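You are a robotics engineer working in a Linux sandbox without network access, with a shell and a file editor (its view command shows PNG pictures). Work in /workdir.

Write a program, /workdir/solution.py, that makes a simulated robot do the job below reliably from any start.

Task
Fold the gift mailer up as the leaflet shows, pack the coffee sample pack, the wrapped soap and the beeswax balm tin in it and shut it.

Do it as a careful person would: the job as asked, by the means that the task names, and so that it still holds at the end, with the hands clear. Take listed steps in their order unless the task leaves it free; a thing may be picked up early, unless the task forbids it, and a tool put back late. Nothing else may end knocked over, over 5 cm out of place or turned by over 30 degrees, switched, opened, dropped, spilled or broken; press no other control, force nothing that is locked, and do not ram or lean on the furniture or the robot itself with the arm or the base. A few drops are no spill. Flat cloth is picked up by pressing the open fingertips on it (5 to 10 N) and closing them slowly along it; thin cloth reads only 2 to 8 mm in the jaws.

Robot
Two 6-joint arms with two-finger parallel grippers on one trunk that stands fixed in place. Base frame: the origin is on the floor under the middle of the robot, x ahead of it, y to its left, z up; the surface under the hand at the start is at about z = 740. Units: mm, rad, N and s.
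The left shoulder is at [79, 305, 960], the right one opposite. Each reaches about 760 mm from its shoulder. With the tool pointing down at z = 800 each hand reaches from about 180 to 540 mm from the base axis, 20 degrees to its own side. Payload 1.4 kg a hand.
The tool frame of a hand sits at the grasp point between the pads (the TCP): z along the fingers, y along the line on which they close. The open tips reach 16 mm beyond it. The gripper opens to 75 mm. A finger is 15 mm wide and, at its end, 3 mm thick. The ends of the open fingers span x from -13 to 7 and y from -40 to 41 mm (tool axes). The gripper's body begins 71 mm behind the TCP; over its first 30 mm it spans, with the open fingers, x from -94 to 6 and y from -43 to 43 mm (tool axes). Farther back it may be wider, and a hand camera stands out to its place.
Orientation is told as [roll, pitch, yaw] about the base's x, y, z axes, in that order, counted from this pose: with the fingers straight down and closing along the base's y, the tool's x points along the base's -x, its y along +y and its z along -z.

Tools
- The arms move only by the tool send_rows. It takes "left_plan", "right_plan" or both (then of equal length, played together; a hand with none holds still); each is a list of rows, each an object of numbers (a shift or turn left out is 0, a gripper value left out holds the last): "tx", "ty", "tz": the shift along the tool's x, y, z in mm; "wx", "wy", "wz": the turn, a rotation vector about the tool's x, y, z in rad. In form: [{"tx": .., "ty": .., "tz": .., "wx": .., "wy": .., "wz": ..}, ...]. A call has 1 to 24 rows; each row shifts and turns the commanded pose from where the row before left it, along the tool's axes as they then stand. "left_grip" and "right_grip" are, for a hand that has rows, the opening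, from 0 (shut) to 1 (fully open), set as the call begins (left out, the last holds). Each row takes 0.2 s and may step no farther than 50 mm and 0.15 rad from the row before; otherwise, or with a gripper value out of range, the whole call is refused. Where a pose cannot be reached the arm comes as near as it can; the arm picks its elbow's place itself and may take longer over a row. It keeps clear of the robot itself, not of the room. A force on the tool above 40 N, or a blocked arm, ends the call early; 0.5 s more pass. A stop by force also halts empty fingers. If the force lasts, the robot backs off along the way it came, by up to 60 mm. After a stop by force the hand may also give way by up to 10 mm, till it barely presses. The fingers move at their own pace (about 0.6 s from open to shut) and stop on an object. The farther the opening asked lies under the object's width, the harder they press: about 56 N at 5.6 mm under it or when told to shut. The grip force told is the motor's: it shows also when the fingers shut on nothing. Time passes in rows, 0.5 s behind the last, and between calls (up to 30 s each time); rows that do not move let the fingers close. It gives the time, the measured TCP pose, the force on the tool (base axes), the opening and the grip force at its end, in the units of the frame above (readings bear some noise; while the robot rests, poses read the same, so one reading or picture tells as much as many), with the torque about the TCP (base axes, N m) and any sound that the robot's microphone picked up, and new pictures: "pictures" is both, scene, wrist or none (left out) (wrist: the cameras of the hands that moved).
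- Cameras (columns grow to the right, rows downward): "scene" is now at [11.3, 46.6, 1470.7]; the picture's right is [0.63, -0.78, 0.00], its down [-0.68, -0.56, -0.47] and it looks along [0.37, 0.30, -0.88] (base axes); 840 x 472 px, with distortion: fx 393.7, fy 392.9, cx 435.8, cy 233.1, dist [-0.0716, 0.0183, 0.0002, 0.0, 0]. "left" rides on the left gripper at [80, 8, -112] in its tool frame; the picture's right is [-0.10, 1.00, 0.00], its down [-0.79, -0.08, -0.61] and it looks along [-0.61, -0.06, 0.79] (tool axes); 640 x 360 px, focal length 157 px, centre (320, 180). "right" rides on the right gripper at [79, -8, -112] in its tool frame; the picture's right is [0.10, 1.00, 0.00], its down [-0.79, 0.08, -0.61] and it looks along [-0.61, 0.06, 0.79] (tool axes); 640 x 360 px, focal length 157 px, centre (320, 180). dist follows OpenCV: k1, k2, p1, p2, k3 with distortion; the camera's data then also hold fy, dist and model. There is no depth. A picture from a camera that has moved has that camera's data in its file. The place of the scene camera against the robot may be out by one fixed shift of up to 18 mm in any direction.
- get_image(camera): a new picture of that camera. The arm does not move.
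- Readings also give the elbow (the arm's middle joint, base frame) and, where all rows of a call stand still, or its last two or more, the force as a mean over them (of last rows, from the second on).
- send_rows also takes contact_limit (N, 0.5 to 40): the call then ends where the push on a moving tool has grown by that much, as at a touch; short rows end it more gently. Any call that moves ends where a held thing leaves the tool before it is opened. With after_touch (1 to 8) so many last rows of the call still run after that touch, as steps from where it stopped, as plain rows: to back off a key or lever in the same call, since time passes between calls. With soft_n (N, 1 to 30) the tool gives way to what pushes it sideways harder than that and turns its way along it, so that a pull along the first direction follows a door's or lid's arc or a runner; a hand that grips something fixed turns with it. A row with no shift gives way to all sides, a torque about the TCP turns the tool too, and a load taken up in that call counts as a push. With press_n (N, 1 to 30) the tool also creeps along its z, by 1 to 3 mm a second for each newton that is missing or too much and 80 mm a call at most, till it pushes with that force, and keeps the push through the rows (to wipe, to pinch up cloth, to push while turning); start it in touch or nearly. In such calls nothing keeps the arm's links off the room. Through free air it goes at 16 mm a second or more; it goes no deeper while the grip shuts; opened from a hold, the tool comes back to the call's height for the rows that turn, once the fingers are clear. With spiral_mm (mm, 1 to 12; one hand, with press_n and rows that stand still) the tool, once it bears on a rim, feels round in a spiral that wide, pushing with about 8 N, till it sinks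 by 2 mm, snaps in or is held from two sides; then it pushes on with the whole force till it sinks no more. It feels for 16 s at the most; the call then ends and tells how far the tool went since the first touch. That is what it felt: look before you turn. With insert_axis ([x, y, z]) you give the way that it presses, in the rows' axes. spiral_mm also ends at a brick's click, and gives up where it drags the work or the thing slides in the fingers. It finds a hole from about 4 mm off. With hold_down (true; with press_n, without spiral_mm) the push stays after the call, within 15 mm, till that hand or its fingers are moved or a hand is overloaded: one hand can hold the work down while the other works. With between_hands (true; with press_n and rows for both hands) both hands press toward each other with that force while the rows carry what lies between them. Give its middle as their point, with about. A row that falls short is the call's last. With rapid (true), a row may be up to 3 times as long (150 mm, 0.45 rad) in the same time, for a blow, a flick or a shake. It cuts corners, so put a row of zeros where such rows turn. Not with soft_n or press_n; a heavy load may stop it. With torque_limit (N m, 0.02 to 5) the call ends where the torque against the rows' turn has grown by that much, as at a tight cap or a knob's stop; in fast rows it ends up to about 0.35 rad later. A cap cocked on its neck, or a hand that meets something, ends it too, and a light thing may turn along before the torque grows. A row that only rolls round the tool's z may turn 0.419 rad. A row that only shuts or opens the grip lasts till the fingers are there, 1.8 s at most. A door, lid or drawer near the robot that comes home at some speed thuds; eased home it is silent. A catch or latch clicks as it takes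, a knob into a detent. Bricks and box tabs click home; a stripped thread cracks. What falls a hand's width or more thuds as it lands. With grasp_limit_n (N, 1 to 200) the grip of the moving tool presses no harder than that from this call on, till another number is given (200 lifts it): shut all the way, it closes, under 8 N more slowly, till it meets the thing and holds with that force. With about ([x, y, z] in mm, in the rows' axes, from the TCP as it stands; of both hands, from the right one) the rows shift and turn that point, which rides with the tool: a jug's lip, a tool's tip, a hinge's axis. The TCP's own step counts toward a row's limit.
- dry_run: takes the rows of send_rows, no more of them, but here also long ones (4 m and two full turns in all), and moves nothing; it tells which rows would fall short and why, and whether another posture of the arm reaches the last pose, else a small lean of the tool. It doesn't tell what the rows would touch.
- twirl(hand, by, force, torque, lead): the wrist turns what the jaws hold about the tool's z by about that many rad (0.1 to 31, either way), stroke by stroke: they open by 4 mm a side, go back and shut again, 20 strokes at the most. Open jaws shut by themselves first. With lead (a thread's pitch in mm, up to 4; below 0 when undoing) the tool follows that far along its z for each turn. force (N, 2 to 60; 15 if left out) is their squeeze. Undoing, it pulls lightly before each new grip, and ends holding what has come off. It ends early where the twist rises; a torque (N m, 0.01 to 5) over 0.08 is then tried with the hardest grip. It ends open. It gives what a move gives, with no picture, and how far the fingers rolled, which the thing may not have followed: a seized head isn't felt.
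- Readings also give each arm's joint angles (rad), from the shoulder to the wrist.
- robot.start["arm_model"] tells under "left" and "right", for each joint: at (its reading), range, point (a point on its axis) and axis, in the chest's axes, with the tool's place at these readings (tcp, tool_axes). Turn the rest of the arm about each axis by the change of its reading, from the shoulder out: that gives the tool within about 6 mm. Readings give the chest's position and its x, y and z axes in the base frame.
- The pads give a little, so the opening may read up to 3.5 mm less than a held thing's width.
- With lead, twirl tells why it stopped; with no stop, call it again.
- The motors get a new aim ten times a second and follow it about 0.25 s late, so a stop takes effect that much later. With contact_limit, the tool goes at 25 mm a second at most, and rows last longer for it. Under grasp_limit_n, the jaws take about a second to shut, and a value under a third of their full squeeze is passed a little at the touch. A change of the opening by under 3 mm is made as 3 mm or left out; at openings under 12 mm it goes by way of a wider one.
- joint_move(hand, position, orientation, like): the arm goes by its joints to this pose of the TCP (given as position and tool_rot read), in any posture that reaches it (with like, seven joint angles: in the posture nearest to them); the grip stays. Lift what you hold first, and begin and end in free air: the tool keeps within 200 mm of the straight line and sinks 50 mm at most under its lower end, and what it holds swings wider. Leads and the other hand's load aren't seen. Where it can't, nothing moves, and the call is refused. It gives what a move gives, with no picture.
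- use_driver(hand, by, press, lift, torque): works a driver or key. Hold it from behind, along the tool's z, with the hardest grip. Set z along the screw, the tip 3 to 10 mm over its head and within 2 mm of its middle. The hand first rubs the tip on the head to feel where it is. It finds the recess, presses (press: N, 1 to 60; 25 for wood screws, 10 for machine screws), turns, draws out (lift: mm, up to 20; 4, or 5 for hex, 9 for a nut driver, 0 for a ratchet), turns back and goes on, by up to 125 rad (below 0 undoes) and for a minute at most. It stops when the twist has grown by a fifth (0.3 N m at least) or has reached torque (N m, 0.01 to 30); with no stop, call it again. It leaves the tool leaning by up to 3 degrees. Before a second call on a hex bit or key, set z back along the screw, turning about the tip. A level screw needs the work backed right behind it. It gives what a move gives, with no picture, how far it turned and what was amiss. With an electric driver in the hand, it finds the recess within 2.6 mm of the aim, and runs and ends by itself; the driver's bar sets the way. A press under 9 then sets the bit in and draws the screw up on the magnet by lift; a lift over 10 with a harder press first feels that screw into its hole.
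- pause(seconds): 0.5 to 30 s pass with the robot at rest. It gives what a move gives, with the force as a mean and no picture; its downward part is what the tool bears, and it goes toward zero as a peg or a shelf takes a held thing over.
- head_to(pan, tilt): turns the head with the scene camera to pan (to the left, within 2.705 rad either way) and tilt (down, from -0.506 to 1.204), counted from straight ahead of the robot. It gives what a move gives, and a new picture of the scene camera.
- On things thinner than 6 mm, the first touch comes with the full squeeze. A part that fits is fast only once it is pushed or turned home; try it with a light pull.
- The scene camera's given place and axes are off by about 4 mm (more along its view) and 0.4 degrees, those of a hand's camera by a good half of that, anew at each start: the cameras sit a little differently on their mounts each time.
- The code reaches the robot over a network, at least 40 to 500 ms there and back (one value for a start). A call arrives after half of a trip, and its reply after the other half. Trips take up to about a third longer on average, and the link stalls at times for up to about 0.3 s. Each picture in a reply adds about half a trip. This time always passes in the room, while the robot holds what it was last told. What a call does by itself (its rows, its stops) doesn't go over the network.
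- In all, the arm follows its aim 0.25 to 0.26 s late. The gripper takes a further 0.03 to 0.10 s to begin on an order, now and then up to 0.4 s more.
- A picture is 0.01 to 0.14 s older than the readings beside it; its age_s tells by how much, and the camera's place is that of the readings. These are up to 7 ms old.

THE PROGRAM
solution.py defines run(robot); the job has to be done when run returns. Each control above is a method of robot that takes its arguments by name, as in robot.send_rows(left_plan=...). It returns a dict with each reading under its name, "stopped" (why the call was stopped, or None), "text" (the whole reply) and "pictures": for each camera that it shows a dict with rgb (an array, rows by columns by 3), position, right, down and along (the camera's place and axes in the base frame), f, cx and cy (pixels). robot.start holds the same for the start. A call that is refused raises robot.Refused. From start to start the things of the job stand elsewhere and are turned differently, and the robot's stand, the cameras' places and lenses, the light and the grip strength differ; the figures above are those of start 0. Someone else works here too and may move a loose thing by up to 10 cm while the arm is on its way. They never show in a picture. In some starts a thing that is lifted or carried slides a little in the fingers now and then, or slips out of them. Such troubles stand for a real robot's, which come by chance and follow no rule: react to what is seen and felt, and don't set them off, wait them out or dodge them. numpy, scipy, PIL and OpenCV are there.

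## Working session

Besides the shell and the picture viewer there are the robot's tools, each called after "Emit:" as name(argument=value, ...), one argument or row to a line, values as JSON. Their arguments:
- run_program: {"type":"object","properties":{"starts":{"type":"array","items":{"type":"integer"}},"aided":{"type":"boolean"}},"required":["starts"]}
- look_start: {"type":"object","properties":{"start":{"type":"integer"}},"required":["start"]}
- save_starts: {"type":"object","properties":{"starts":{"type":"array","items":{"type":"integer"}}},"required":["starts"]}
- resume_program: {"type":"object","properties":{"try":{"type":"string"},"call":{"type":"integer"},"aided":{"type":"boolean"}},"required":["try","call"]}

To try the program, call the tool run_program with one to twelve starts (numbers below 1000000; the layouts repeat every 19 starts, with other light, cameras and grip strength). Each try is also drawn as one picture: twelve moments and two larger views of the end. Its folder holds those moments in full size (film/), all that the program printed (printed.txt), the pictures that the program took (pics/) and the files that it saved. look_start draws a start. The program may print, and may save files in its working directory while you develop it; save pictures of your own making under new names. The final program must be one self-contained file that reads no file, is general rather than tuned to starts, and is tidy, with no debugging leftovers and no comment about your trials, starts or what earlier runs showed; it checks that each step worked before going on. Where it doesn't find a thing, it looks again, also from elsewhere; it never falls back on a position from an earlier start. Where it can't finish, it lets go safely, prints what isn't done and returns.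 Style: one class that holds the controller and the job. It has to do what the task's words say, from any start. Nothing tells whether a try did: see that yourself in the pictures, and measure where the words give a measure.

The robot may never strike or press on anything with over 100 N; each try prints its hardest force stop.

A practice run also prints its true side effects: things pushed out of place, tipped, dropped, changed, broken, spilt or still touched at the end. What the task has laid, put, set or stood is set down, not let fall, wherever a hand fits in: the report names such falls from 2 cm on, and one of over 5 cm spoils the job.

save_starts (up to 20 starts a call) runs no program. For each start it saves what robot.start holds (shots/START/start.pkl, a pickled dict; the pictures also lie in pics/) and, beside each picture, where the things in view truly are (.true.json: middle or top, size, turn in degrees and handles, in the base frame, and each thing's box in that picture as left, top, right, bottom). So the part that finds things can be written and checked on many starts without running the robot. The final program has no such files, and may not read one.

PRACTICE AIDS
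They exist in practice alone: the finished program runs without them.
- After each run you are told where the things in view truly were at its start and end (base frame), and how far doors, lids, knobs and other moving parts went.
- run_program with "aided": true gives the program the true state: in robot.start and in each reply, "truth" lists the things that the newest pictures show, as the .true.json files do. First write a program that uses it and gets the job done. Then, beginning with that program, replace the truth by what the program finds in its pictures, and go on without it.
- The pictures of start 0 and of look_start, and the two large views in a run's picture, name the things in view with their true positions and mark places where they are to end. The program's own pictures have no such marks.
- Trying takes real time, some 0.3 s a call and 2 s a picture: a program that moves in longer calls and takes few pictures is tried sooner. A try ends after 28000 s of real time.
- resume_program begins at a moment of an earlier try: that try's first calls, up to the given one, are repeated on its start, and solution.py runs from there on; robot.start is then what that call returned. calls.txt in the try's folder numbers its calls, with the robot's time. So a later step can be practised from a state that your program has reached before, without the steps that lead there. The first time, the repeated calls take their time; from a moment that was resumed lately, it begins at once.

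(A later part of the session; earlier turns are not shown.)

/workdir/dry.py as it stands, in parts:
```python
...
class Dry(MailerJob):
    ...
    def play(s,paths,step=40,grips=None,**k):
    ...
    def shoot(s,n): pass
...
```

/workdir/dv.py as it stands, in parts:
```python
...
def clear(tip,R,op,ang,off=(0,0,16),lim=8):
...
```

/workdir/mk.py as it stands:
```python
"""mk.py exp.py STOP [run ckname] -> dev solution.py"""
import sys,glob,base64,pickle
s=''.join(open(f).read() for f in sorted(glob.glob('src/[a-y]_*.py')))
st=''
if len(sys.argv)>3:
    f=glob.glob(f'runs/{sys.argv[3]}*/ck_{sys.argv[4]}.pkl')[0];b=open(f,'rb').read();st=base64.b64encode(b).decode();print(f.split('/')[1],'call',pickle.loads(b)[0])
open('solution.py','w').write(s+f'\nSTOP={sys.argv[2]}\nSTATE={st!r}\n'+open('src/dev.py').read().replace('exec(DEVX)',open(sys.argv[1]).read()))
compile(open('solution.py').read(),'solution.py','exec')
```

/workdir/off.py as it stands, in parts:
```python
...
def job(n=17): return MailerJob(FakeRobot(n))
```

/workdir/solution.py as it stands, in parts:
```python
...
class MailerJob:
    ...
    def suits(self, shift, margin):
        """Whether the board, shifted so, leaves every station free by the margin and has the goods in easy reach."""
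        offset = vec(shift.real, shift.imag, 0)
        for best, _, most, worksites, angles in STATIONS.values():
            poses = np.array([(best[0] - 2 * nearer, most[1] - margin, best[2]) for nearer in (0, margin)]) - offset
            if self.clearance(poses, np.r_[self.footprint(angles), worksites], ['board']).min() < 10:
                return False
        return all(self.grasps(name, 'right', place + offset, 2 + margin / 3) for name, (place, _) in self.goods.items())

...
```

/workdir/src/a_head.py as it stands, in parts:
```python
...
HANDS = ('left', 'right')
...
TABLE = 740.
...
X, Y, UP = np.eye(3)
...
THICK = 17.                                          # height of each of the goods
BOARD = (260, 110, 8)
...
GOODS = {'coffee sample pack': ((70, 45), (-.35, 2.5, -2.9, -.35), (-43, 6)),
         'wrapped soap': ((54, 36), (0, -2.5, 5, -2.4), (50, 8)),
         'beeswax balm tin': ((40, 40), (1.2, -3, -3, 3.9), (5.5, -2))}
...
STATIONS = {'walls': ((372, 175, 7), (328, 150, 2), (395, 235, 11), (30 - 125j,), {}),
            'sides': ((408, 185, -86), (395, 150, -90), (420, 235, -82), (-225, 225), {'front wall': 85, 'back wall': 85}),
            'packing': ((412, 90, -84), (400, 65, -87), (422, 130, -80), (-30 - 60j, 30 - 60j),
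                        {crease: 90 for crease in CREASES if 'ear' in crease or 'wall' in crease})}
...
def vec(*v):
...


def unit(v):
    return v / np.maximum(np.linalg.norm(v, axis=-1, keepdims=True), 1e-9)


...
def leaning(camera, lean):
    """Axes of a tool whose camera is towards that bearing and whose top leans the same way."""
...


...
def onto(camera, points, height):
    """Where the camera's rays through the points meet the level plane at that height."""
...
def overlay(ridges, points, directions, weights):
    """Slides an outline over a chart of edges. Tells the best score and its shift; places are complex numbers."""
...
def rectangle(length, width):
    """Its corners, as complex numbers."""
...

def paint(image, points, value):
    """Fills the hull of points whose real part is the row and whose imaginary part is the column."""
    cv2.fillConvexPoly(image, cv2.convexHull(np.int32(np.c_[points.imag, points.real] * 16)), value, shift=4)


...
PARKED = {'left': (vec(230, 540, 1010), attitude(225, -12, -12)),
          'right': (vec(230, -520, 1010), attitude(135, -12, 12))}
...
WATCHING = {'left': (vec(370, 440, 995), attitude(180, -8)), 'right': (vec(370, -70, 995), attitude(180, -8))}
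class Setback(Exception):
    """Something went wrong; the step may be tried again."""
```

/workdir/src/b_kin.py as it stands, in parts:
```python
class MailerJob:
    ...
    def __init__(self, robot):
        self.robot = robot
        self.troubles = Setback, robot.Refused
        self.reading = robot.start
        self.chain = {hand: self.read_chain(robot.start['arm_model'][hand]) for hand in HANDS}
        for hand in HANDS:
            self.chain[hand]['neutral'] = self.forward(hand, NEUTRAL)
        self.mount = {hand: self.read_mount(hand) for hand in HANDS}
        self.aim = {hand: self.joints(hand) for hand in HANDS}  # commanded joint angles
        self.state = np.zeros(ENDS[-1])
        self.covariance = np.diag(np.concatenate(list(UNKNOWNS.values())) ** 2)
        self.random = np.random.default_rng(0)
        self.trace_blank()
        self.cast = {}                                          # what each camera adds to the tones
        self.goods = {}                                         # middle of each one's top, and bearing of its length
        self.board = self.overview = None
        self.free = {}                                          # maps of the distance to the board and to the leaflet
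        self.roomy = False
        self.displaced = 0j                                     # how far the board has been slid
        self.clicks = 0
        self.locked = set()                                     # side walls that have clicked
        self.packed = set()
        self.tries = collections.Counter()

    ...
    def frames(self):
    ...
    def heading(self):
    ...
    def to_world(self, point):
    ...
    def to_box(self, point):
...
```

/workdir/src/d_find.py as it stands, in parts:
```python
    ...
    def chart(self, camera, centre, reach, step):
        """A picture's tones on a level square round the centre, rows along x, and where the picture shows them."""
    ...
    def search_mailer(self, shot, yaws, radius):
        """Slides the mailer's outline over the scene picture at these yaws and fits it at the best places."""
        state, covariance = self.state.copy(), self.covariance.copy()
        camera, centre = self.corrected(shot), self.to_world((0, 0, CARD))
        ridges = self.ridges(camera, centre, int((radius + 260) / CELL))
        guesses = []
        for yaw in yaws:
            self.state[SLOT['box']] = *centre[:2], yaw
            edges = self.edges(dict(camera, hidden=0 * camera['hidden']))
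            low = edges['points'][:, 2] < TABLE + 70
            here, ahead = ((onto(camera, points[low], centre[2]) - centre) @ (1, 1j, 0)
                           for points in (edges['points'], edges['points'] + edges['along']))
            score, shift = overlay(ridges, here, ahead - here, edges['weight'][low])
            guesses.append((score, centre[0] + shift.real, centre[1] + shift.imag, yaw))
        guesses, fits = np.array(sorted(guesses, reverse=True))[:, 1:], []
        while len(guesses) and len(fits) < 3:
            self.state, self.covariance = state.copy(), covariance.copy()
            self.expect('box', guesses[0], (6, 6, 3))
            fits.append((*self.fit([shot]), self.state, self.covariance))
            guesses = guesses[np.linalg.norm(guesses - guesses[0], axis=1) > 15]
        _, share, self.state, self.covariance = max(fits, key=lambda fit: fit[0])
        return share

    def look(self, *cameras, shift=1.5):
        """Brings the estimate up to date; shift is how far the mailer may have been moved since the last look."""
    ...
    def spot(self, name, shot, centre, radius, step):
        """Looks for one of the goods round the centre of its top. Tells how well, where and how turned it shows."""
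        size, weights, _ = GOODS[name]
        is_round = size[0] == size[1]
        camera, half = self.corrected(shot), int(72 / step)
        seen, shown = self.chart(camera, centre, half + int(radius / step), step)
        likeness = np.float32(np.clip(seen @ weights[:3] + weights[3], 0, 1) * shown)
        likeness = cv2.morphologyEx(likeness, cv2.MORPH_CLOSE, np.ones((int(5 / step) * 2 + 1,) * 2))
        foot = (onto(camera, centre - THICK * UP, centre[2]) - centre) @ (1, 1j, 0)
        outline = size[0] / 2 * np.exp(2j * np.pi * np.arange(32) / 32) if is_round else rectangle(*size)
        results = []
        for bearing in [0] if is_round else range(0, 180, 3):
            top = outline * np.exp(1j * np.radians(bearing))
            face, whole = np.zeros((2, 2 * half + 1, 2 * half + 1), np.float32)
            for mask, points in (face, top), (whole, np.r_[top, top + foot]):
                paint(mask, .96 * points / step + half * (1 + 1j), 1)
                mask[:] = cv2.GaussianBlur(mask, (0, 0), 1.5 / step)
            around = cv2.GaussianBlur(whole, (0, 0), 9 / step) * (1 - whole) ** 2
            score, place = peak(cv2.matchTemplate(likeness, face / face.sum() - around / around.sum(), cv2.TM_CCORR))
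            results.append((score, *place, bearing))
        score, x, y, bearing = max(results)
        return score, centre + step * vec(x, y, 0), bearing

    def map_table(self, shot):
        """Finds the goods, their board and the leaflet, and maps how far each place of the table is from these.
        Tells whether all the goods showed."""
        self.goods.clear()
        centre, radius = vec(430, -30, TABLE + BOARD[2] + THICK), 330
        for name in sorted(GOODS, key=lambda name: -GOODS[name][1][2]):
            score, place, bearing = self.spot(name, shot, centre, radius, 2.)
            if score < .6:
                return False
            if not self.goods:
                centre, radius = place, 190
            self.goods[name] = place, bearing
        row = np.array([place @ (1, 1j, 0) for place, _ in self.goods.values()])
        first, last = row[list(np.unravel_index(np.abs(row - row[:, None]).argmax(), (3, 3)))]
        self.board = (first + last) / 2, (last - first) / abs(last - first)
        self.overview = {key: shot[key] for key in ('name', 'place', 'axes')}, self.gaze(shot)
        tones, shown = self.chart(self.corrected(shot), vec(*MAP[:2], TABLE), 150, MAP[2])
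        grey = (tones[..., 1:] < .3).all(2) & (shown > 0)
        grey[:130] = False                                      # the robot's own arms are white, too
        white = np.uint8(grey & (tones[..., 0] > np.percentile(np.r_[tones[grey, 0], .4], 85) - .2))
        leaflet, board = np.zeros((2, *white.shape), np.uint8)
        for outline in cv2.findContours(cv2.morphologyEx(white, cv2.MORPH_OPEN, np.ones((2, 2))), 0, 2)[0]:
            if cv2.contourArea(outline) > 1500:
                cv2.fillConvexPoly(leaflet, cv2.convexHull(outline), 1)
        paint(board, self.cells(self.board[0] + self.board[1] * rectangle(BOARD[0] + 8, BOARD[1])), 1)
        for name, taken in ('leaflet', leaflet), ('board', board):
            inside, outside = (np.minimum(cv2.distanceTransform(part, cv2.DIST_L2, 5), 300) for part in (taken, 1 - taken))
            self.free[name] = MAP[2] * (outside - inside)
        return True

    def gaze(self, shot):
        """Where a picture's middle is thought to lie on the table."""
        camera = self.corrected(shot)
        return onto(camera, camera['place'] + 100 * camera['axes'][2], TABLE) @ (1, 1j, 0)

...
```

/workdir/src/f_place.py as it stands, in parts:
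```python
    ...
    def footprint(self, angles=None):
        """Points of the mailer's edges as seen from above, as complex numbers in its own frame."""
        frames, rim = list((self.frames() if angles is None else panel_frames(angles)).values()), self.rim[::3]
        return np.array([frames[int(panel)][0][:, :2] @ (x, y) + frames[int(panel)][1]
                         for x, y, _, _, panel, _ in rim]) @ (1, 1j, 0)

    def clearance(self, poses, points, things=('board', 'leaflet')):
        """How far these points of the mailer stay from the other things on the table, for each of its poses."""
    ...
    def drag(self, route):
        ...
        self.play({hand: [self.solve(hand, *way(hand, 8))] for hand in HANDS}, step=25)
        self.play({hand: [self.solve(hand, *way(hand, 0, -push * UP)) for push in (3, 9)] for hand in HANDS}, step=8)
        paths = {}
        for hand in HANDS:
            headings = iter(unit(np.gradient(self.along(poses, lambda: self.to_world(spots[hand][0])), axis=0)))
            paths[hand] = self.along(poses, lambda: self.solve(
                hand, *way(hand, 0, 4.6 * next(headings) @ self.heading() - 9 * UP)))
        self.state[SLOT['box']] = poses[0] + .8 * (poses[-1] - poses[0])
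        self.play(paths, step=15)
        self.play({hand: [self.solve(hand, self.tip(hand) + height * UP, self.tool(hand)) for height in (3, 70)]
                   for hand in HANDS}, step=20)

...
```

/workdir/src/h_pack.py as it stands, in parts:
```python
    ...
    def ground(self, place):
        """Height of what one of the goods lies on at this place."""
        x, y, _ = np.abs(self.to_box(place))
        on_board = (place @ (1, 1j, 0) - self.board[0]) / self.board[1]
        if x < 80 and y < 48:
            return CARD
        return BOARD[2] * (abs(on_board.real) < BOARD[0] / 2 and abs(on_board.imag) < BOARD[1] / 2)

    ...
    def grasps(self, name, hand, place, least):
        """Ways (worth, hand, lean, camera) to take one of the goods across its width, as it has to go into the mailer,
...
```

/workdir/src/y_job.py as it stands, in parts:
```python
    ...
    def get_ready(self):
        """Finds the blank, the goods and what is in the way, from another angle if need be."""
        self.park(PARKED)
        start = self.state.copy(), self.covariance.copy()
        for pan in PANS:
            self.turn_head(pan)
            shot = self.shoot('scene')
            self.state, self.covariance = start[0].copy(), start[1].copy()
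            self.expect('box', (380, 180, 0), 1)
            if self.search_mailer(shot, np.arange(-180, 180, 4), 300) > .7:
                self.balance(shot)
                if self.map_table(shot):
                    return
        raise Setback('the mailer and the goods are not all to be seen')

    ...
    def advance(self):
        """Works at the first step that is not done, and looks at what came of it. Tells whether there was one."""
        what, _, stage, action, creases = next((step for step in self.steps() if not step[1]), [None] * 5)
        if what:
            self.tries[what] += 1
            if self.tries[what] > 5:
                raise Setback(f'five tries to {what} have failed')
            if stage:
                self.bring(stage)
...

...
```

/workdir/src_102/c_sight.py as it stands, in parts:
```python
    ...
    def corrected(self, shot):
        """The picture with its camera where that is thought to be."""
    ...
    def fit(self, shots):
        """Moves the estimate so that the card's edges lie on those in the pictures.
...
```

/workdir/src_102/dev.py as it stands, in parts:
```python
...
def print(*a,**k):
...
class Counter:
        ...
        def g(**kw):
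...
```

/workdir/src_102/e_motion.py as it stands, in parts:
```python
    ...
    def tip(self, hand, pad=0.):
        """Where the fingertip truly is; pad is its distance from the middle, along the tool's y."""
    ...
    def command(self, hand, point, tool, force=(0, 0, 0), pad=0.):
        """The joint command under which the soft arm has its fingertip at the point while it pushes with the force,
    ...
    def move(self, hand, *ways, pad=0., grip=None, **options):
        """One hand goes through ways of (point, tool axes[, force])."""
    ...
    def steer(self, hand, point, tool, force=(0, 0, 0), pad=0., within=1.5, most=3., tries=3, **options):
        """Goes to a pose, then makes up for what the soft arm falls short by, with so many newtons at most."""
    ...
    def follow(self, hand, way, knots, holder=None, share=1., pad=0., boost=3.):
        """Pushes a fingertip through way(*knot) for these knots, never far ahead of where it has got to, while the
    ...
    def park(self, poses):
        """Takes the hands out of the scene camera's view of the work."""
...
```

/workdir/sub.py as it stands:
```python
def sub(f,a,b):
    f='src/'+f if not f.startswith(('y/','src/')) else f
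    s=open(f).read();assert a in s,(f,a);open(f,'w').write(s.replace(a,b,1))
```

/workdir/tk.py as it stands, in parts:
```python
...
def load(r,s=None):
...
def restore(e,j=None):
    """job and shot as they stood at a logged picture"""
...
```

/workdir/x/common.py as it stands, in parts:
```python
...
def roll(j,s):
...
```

```bash
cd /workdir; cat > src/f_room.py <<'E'

    # ---- Making room

    def shove(self, face, shift, height=0.):
        """Pushes a loose thing by the shift with both open fingertips, set against the middle of its face."""
        point = self.to_box(vec(face.real, face.imag, TABLE)) * (1, 1, 0) + height * UP
        shift = vec(shift.real, shift.imag, 0) @ self.heading()
        start, end, push = point - 28 * unit(shift), point + shift - 7 * unit(shift), 2.5 * unit(shift)
        options = []
        for hand, lean, turn in itertools.product(HANDS, (-12, 0, 12, 24, 34), (0, 180)):
            tool = leaning(np.degrees(np.arctan2(shift[1], shift[0])) + turn, lean)
            room = min(self.command(hand, place, tool)[1] for place in (start + 90 * UP, start, end, end + 90 * UP))
            options.append((min(room, 20) - abs(lean - 12) / 4 + turn / 45, hand, tool))
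        _, hand, tool = max(options, key=lambda option: option[0])
        self.park(WATCHING)
        self.look(*HANDS)
        self.park(PARKED)
        self.move(hand, (start + 180 * UP, tool), (start + 60 * UP, tool), grip=72, grasp_limit_n=200)
        self.steer(hand, start + 15 * UP, tool, step=20, within=3)
        self.move(hand, (start, tool), (start, tool, -4 * UP), step=8)
        start[2] = end[2] = self.tip(hand)[2] + 1.5
        self.follow(hand, lambda share: (start + share * (end - start), tool, push - 1.5 * UP), [(0,), (1,)], boost=5)
        point = self.tip(hand) - 10 * unit(shift)
        self.move(hand, (point + 3 * UP, tool), (point + 50 * UP, tool), step=15)
        self.move(hand, (point + 180 * UP, tool))

    def shove_board(self, shift):
        """Pushes the board along or across its length, whichever is the larger part of the shift, and finds it again."""
        middle, axis = self.board
        way = max(axis * np.array([1, -1, 1j, -1j]), key=lambda way: (shift / way).real)
        shift = way * (shift / way).real
        self.shove(middle - way * BOARD[abs((way / axis).imag) > .5] / 2, shift)
        self.board = middle + shift, axis
        self.find_board()
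        self.displaced += self.board[0] - middle

    def find_board(self):
        """Fits the board's outline to a scene picture, near where it should lie, and maps the table anew."""
        self.park(PARKED)
        shot = self.shoot('scene')
        middle, axis = self.board
        ridges = self.ridges(self.corrected(shot), vec(middle.real, middle.imag, TABLE + BOARD[2]), 100)
        corners = rectangle(*BOARD[:2])[[0, 1, 3, 2]]
        rim = np.linspace(corners, np.roll(corners, 1), 50, False).ravel()
        along = np.tile(np.roll(corners, 1) - corners, 50)
        _, shift, axis = max(((*overlay(ridges, rim * turn, along * turn, np.abs(along)), turn)
                              for turn in axis * np.exp(1j * np.radians(np.arange(-30, 31, 2)))), key=lambda fit: fit[0])
        self.board = middle + shift, axis
        self.map_table(shot)

    def suits(self, shift, margin):
        """Whether the board, shifted so, leaves every station free by the margin and has the goods in easy reach."""
        offset = vec(shift.real, shift.imag, 0)
        for best, _, most, worksites, angles in STATIONS.values():
            poses = np.array([(best[0] - 2 * nearer, most[1] - margin, best[2]) for nearer in (0, margin)]) - offset
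            if self.clearance(poses, np.r_[self.footprint(angles), worksites], ['board']).min() < 10:
                return False
        return all(self.grasps(name, 'right', place + offset, 2 + margin / 3) for name, (place, _) in self.goods.items())

    def make_room(self):
        """Pushes the board with the goods aside, by no more than is needed, if it is in the way or too far off."""
        middle, axis = self.board
        corners, blank = middle + axis * rectangle(*BOARD[:2]), self.footprint()
        ticks = np.arange(-220, 221, 20)
        shifts = (ticks[:, None] + 1j * ticks).ravel()
        costs = np.abs(shifts.real) + np.abs(shifts.imag) + .4 * np.maximum(corners.real.max() + (axis * shifts).real, 470)
        for shift in [] if self.suits(0j, 0) else axis * shifts[np.argsort(costs)]:
            offsets = np.linspace(0, vec(shift.real, shift.imag, 0), 8)
            rooms = self.clearance(self['box'] - offsets, blank, ['board']), self.clearance(offsets, corners, ['leaflet'])
            if (corners + shift).real.min() > 200 and all(r.min() >= min(r[0], 15) for r in rooms) and self.suits(shift, 30):
                self.find_board()
                self.shove_board(shift)
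                if not self.find_goods(self.shoot('scene')):
                    raise Setback('the goods are not all to be seen')
                return
        self.roomy = True

    def put_board_back(self):
        """Pushes the board back to where it lay, after the shut mailer if that is in its way."""
        self.find_board()
        offsets = np.linspace(0, vec(self.displaced.real, self.displaced.imag, 0), 8)
        left = -self.heading()[:, 0]
        for aside in range(0, 300, 20):
            if self.clearance(self['box'] + aside * left + offsets, self.footprint(), ['board']).min() > 5:
                break
        if aside:
            self.shove(self.to_world((90, 0, 0)) @ (1, 1j, 0), (aside + 25) * left @ (1, 1j, 0), 12)
        else:
            self.shove_board(-self.displaced)
E
python - <<'E'
from sub import sub
sub('d_find.py','''    def map_table(self, shot):
        """Finds the goods, their board and the leaflet, and maps how far each place of the table is from these.
        Tells whether all the goods showed."""
        self.goods.clear()
        centre, radius = vec(430, -30, TABLE + BOARD[2] + THICK), 330
''','''    def find_goods(self, shot):
        """Looks for the goods on their board. Tells whether they all showed."""
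        centre, radius = vec(430, -30, TABLE + BOARD[2] + THICK), 330
''')
sub('d_find.py','''            if not self.goods:
                centre, radius = place, 190
            self.goods[name] = place, bearing
        row = np.array([place @ (1, 1j, 0) for place, _ in self.goods.values()])
        first, last = row[list(np.unravel_index(np.abs(row - row[:, None]).argmax(), (3, 3)))]
        self.board = (first + last) / 2, (last - first) / abs(last - first)
''','''            if radius > 190:
                centre, radius = place, 190
            self.goods[name] = place, bearing
        return True

    def map_table(self, shot):
        """Finds the leaflet, and maps how far each place of the table is from it and from the board."""
''')
sub('d_find.py',"""(outside - inside)
        return True
""","""(outside - inside)
""")
sub('y_job.py',"""                if self.map_table(shot):
                    return
""","""                if self.find_goods(shot):
                    row = np.array([place @ (1, 1j, 0) for place, _ in self.goods.values()])
                    first, last = row[list(np.unravel_index(np.abs(row - row[:, None]).argmax(), (3, 3)))]
                    self.board = (first + last) / 2, (last - first) / abs(last - first)
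                    return self.map_table(shot)
""")
sub('y_job.py',"self.tries[what] > 5:\n                raise Setback(f'five tries","self.tries[what] > 6:\n                raise Setback(f'six tries")
E
cat > t41.py <<'E'
from tk import *
from t20 import layout
class Got(Exception): pass
def first(r,s):
    L=load(r,s);e=[e for e in L if e['name']=='scene'][0];j=job(s);C=j.covariance.copy()
    sh=restore(e,j)[1];j.state[:]=0;j.covariance=C;j.park=j.look=j.turn_head=lambda *a:None;j.shoot=lambda n:sh;j.get_ready();return j,L,sh
for r,s in [('103',0),('103',11),('103',18)]:
    t=time.time();j,L,sh=first(r,s)
    def sb(d): raise Got(d)
    j.shove_board=sb
    try: j.make_room();d=0
    except Got as g: d=g.args[0]
    print(s,j['box'],'shift',np.round(d),'local',np.round(d/j.board[1]),'board',np.round(j.board[0]),round(time.time()-t,1))
    tones,shown=j.chart(j.corrected(sh),vec(500,-200,745),80,4.);w=GOODS['wrapped soap'][1];m=np.uint8((tones@w[:3]+w[3]>.5)&(shown>0))
    c=max(cv2.findContours(m,0,2)[0],key=cv2.contourArea);print('  shirt',((cv2.approxPolyDP(cv2.convexHull(c),3,True)[:,0,::-1]-80)*4+(500,-200)).tolist(),'board end',np.round(j.board[0]+d+j.board[1]*rectangle(260,110)))
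E
python t41.py
```

```text
0 [371.1 336.3  50.9] shift (42-196j) local (-200+0j) board (448+13j) 2.1
  shirt [[452, -332], [472, -228], [556, -176], [652, -192], [672, -228], [668, -312], [624, -356], [540, -368]] board end [571.-298.j 464.-321.j 516. -44.j 409. -67.j]
11 [384.9 349.6 -86.6] shift (-23-68j) local (-60-40j) board (544-17j) 2.0
  shirt [[524, -348], [548, -240], [624, -192], [728, -212], [752, -312], [732, -352], [680, -380], [604, -384]] board end [453.-209.j 385.-122.j 658. -49.j 590. +38.j]
18 [288.6 241.8  -4.8] shift (25-126j) local (-100-80j) board (327-57j) 1.9
  shirt [[396, -396], [420, -288], [504, -240], [580, -248], [616, -292], [600, -384], [552, -424], [444, -424]] board end [340.-323.j 243.-273.j 461. -93.j 363. -42.j]
```

```bash
cd /workdir && python - <<'E'
from sub import sub
sub('d_find.py','''"""Finds the leaflet, and maps how far each place of the table is from it and from the board."""''','''"""Maps how far each place of the table is from the board, the white leaflet and large things of vivid colour."""''')
sub('d_find.py','''        leaflet, board = np.zeros((2, *white.shape), np.uint8)
        for outline in cv2.findContours(cv2.morphologyEx(white, cv2.MORPH_OPEN, np.ones((2, 2))), 0, 2)[0]:
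            if cv2.contourArea(outline) > 1500:
                cv2.fillConvexPoly(leaflet, cv2.convexHull(outline), 1)
''','''        vivid = np.uint8((tones[..., 2] - .6 * tones[..., 1] > .5) & (shown > 0))
        leaflet, clutter, board = np.zeros((3, *white.shape), np.uint8)
        for taken, mask, least in (leaflet, white, 1500), (clutter, vivid, 400):
            for outline in cv2.findContours(cv2.morphologyEx(mask, cv2.MORPH_OPEN, np.ones((2, 2))), 0, 2)[0]:
                if cv2.contourArea(outline) > least:
                    cv2.fillConvexPoly(taken, cv2.convexHull(outline), 1)
''')
sub('d_find.py',"('leaflet', leaflet), ('board', board):","('leaflet', leaflet), ('clutter', clutter), ('board', board):")
sub('b_kin.py',"# maps of the distance to the board and to the leaflet","# maps of the distance to the other things")
s=open('src/f_room.py').read()
a=s.index('    def shove_board');b=s.index('    def find_board')
s=s[:a]+'''    def shove_board(self, shift):
        """Pushes the board along its length (a real shift) or across it (an imaginary one), and finds it again."""
        middle, axis = self.board
        self.shove(middle - axis * shift / abs(shift) * BOARD[bool(shift.imag)] / 2, axis * shift)
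        self.board = middle + axis * shift, axis
        self.find_board()
        self.displaced += self.board[0] - middle

'''+s[b:]
a=s.index('    def make_room')
s=s[:a]+'''    def make_room(self):
        """Pushes the board with the goods aside, by no more than is needed, if it is in the way or too far off."""
        middle, axis = self.board
        rim, blank = middle + axis * board_rim()[0], self.footprint()
        ticks = np.arange(-220, 221, 20)
        shifts = sorted((ticks[:, None] + 1j * ticks).ravel(), key=lambda shift: abs(shift.real) + abs(shift.imag))
        for shift in [] if self.suits(0j, 0) else shifts[1:]:
            offsets = solid(axis * np.r_[np.linspace(0, 1j * shift.imag, 5), np.linspace(1j * shift.imag, shift, 8)])
            rooms = self.clearance(self['box'] - offsets, blank, ['board']), self.clearance(offsets, rim, ['leaflet', 'clutter'])
            if ((rim + axis * shift).real.min() > 200 and all(room.min() >= min(room[0] - 5, 15) for room in rooms)
                    and self.suits(axis * shift, 30)):
                self.find_board()
                self.shove_board(1j * shift.imag or shift)
                if not self.find_goods(self.shoot('scene')):
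                    raise Setback('the goods are not all to be seen')
                return
        self.roomy = True

    def put_board_back(self):
        """Pushes the board back to where it lay, after the shut mailer if that is in its way."""
        self.find_board()
        offsets, left = solid(np.linspace(0, self.displaced, 8)), -self.heading()[:, 0]
        for aside in range(0, 300, 20):
            if self.clearance(self['box'] + aside * left + offsets, self.footprint(), ['board']).min() > 5:
                break
        shift = -self.displaced / self.board[1]
        if aside:
            self.shove(level(self.to_world((90, 0, 0))), (aside + 25) * level(left), 12)
        else:
            self.shove_board(shift.real + 0j if abs(shift.real) > 14 else 1j * shift.imag)
'''
s=s.replace('''        corners = rectangle(*BOARD[:2])[[0, 1, 3, 2]]
        rim = np.linspace(corners, np.roll(corners, 1), 50, False).ravel()
        along = np.tile(np.roll(corners, 1) - corners, 50)
''','''        rim, along = board_rim()
''').replace("vec(face.real, face.imag, TABLE)","solid(face)").replace("vec(shift.real, shift.imag, 0)","solid(shift)").replace("vec(middle.real, middle.imag, TABLE + BOARD[2])","solid(middle, TABLE + BOARD[2])").replace("np.degrees(np.arctan2(shift[1], shift[0]))","np.angle(level(shift), True)")
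open('src/f_room.py','w').write(s)
sub('a_head.py','''def unit(v):''','''def level(points):
    """Points as seen from above: x + iy."""
    return points @ (1, 1j, 0)


def solid(places, z=0.):
    return np.stack(np.broadcast_arrays(np.real(places), np.imag(places), z), -1)


def unit(v):''')
sub('a_head.py','''def paint(''','''def board_rim():
    """Points round the board in its own frame, and the side that each lies on, as complex numbers."""
    corners = rectangle(*BOARD[:2])[[0, 1, 3, 2]]
    return np.linspace(corners, np.roll(corners, 1), 50, False).ravel(), np.tile(np.roll(corners, 1) - corners, 50)


def paint(''')
sub('d_find.py',"((onto(camera, points[low], centre[2]) - centre) @ (1, 1j, 0)","(level(onto(camera, points[low], centre[2]) - centre)")
sub('d_find.py',"(onto(camera, centre - THICK * UP, centre[2]) - centre) @ (1, 1j, 0)","level(onto(camera, centre - THICK * UP, centre[2]) - centre)")
sub('d_find.py',"onto(camera, camera['place'] + 100 * camera['axes'][2], TABLE) @ (1, 1j, 0)","level(onto(camera, camera['place'] + 100 * camera['axes'][2], TABLE))")
sub('f_place.py',"""        return np.array([frames[int(panel)][0][:, :2] @ (x, y) + frames[int(panel)][1]
                         for x, y, _, _, panel, _ in rim]) @ (1, 1j, 0)""","""        return np.array([level(frames[int(panel)][0][:, :2] @ (x, y) + frames[int(panel)][1]) for x, y, _, _, panel, _ in rim])""")
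sub('h_pack.py',"(place @ (1, 1j, 0) - self.board[0])","(level(place) - self.board[0])")
sub('y_job.py',"[place @ (1, 1j, 0) for","[level(place) for")
E
sed -i "s/'shift',np.round(d),'local',np.round(d\/j.board\[1\])/'first',d/; s/^    tones,shown=.*/    print('  clutter cells',(j.free['clutter']<0).sum())/; /c=max(cv2/d" t41.py; sed -i "s/def sb(d): raise Got(d)/def sb(d): import sys;print('  plan',sys._getframe(1).f_locals['shift']);raise Got(d)/" t41.py; python t41.py;  python mk.py y/run.py 99
```

```text
  plan (-180+120j)
0 [371.1 336.3  50.9] first 120j board (448+13j) 2.2
  clutter cells 2151
  plan (-60-40j)
11 [384.9 349.6 -86.6] first (-0-40j) board (544-17j) 2.1
  clutter cells 2294
  plan (-120-60j)
18 [288.6 241.8  -4.8] first (-0-60j) board (327-57j) 2.1
  clutter cells 2115
```

```bash
cd /workdir && python - <<'E'
from sub import sub
sub('f_room.py',"self.suits(0j, 0)","self.suits(0j, 15 * bool(self.displaced))")
sub('f_place.py',"        self.play(paths, step=15)\n","        with contextlib.suppress(Setback):\n            self.play(paths, step=12)\n")
E
python dry.py | tail -1; python mk.py y/run.py 99
```

```text
shut the lid
```

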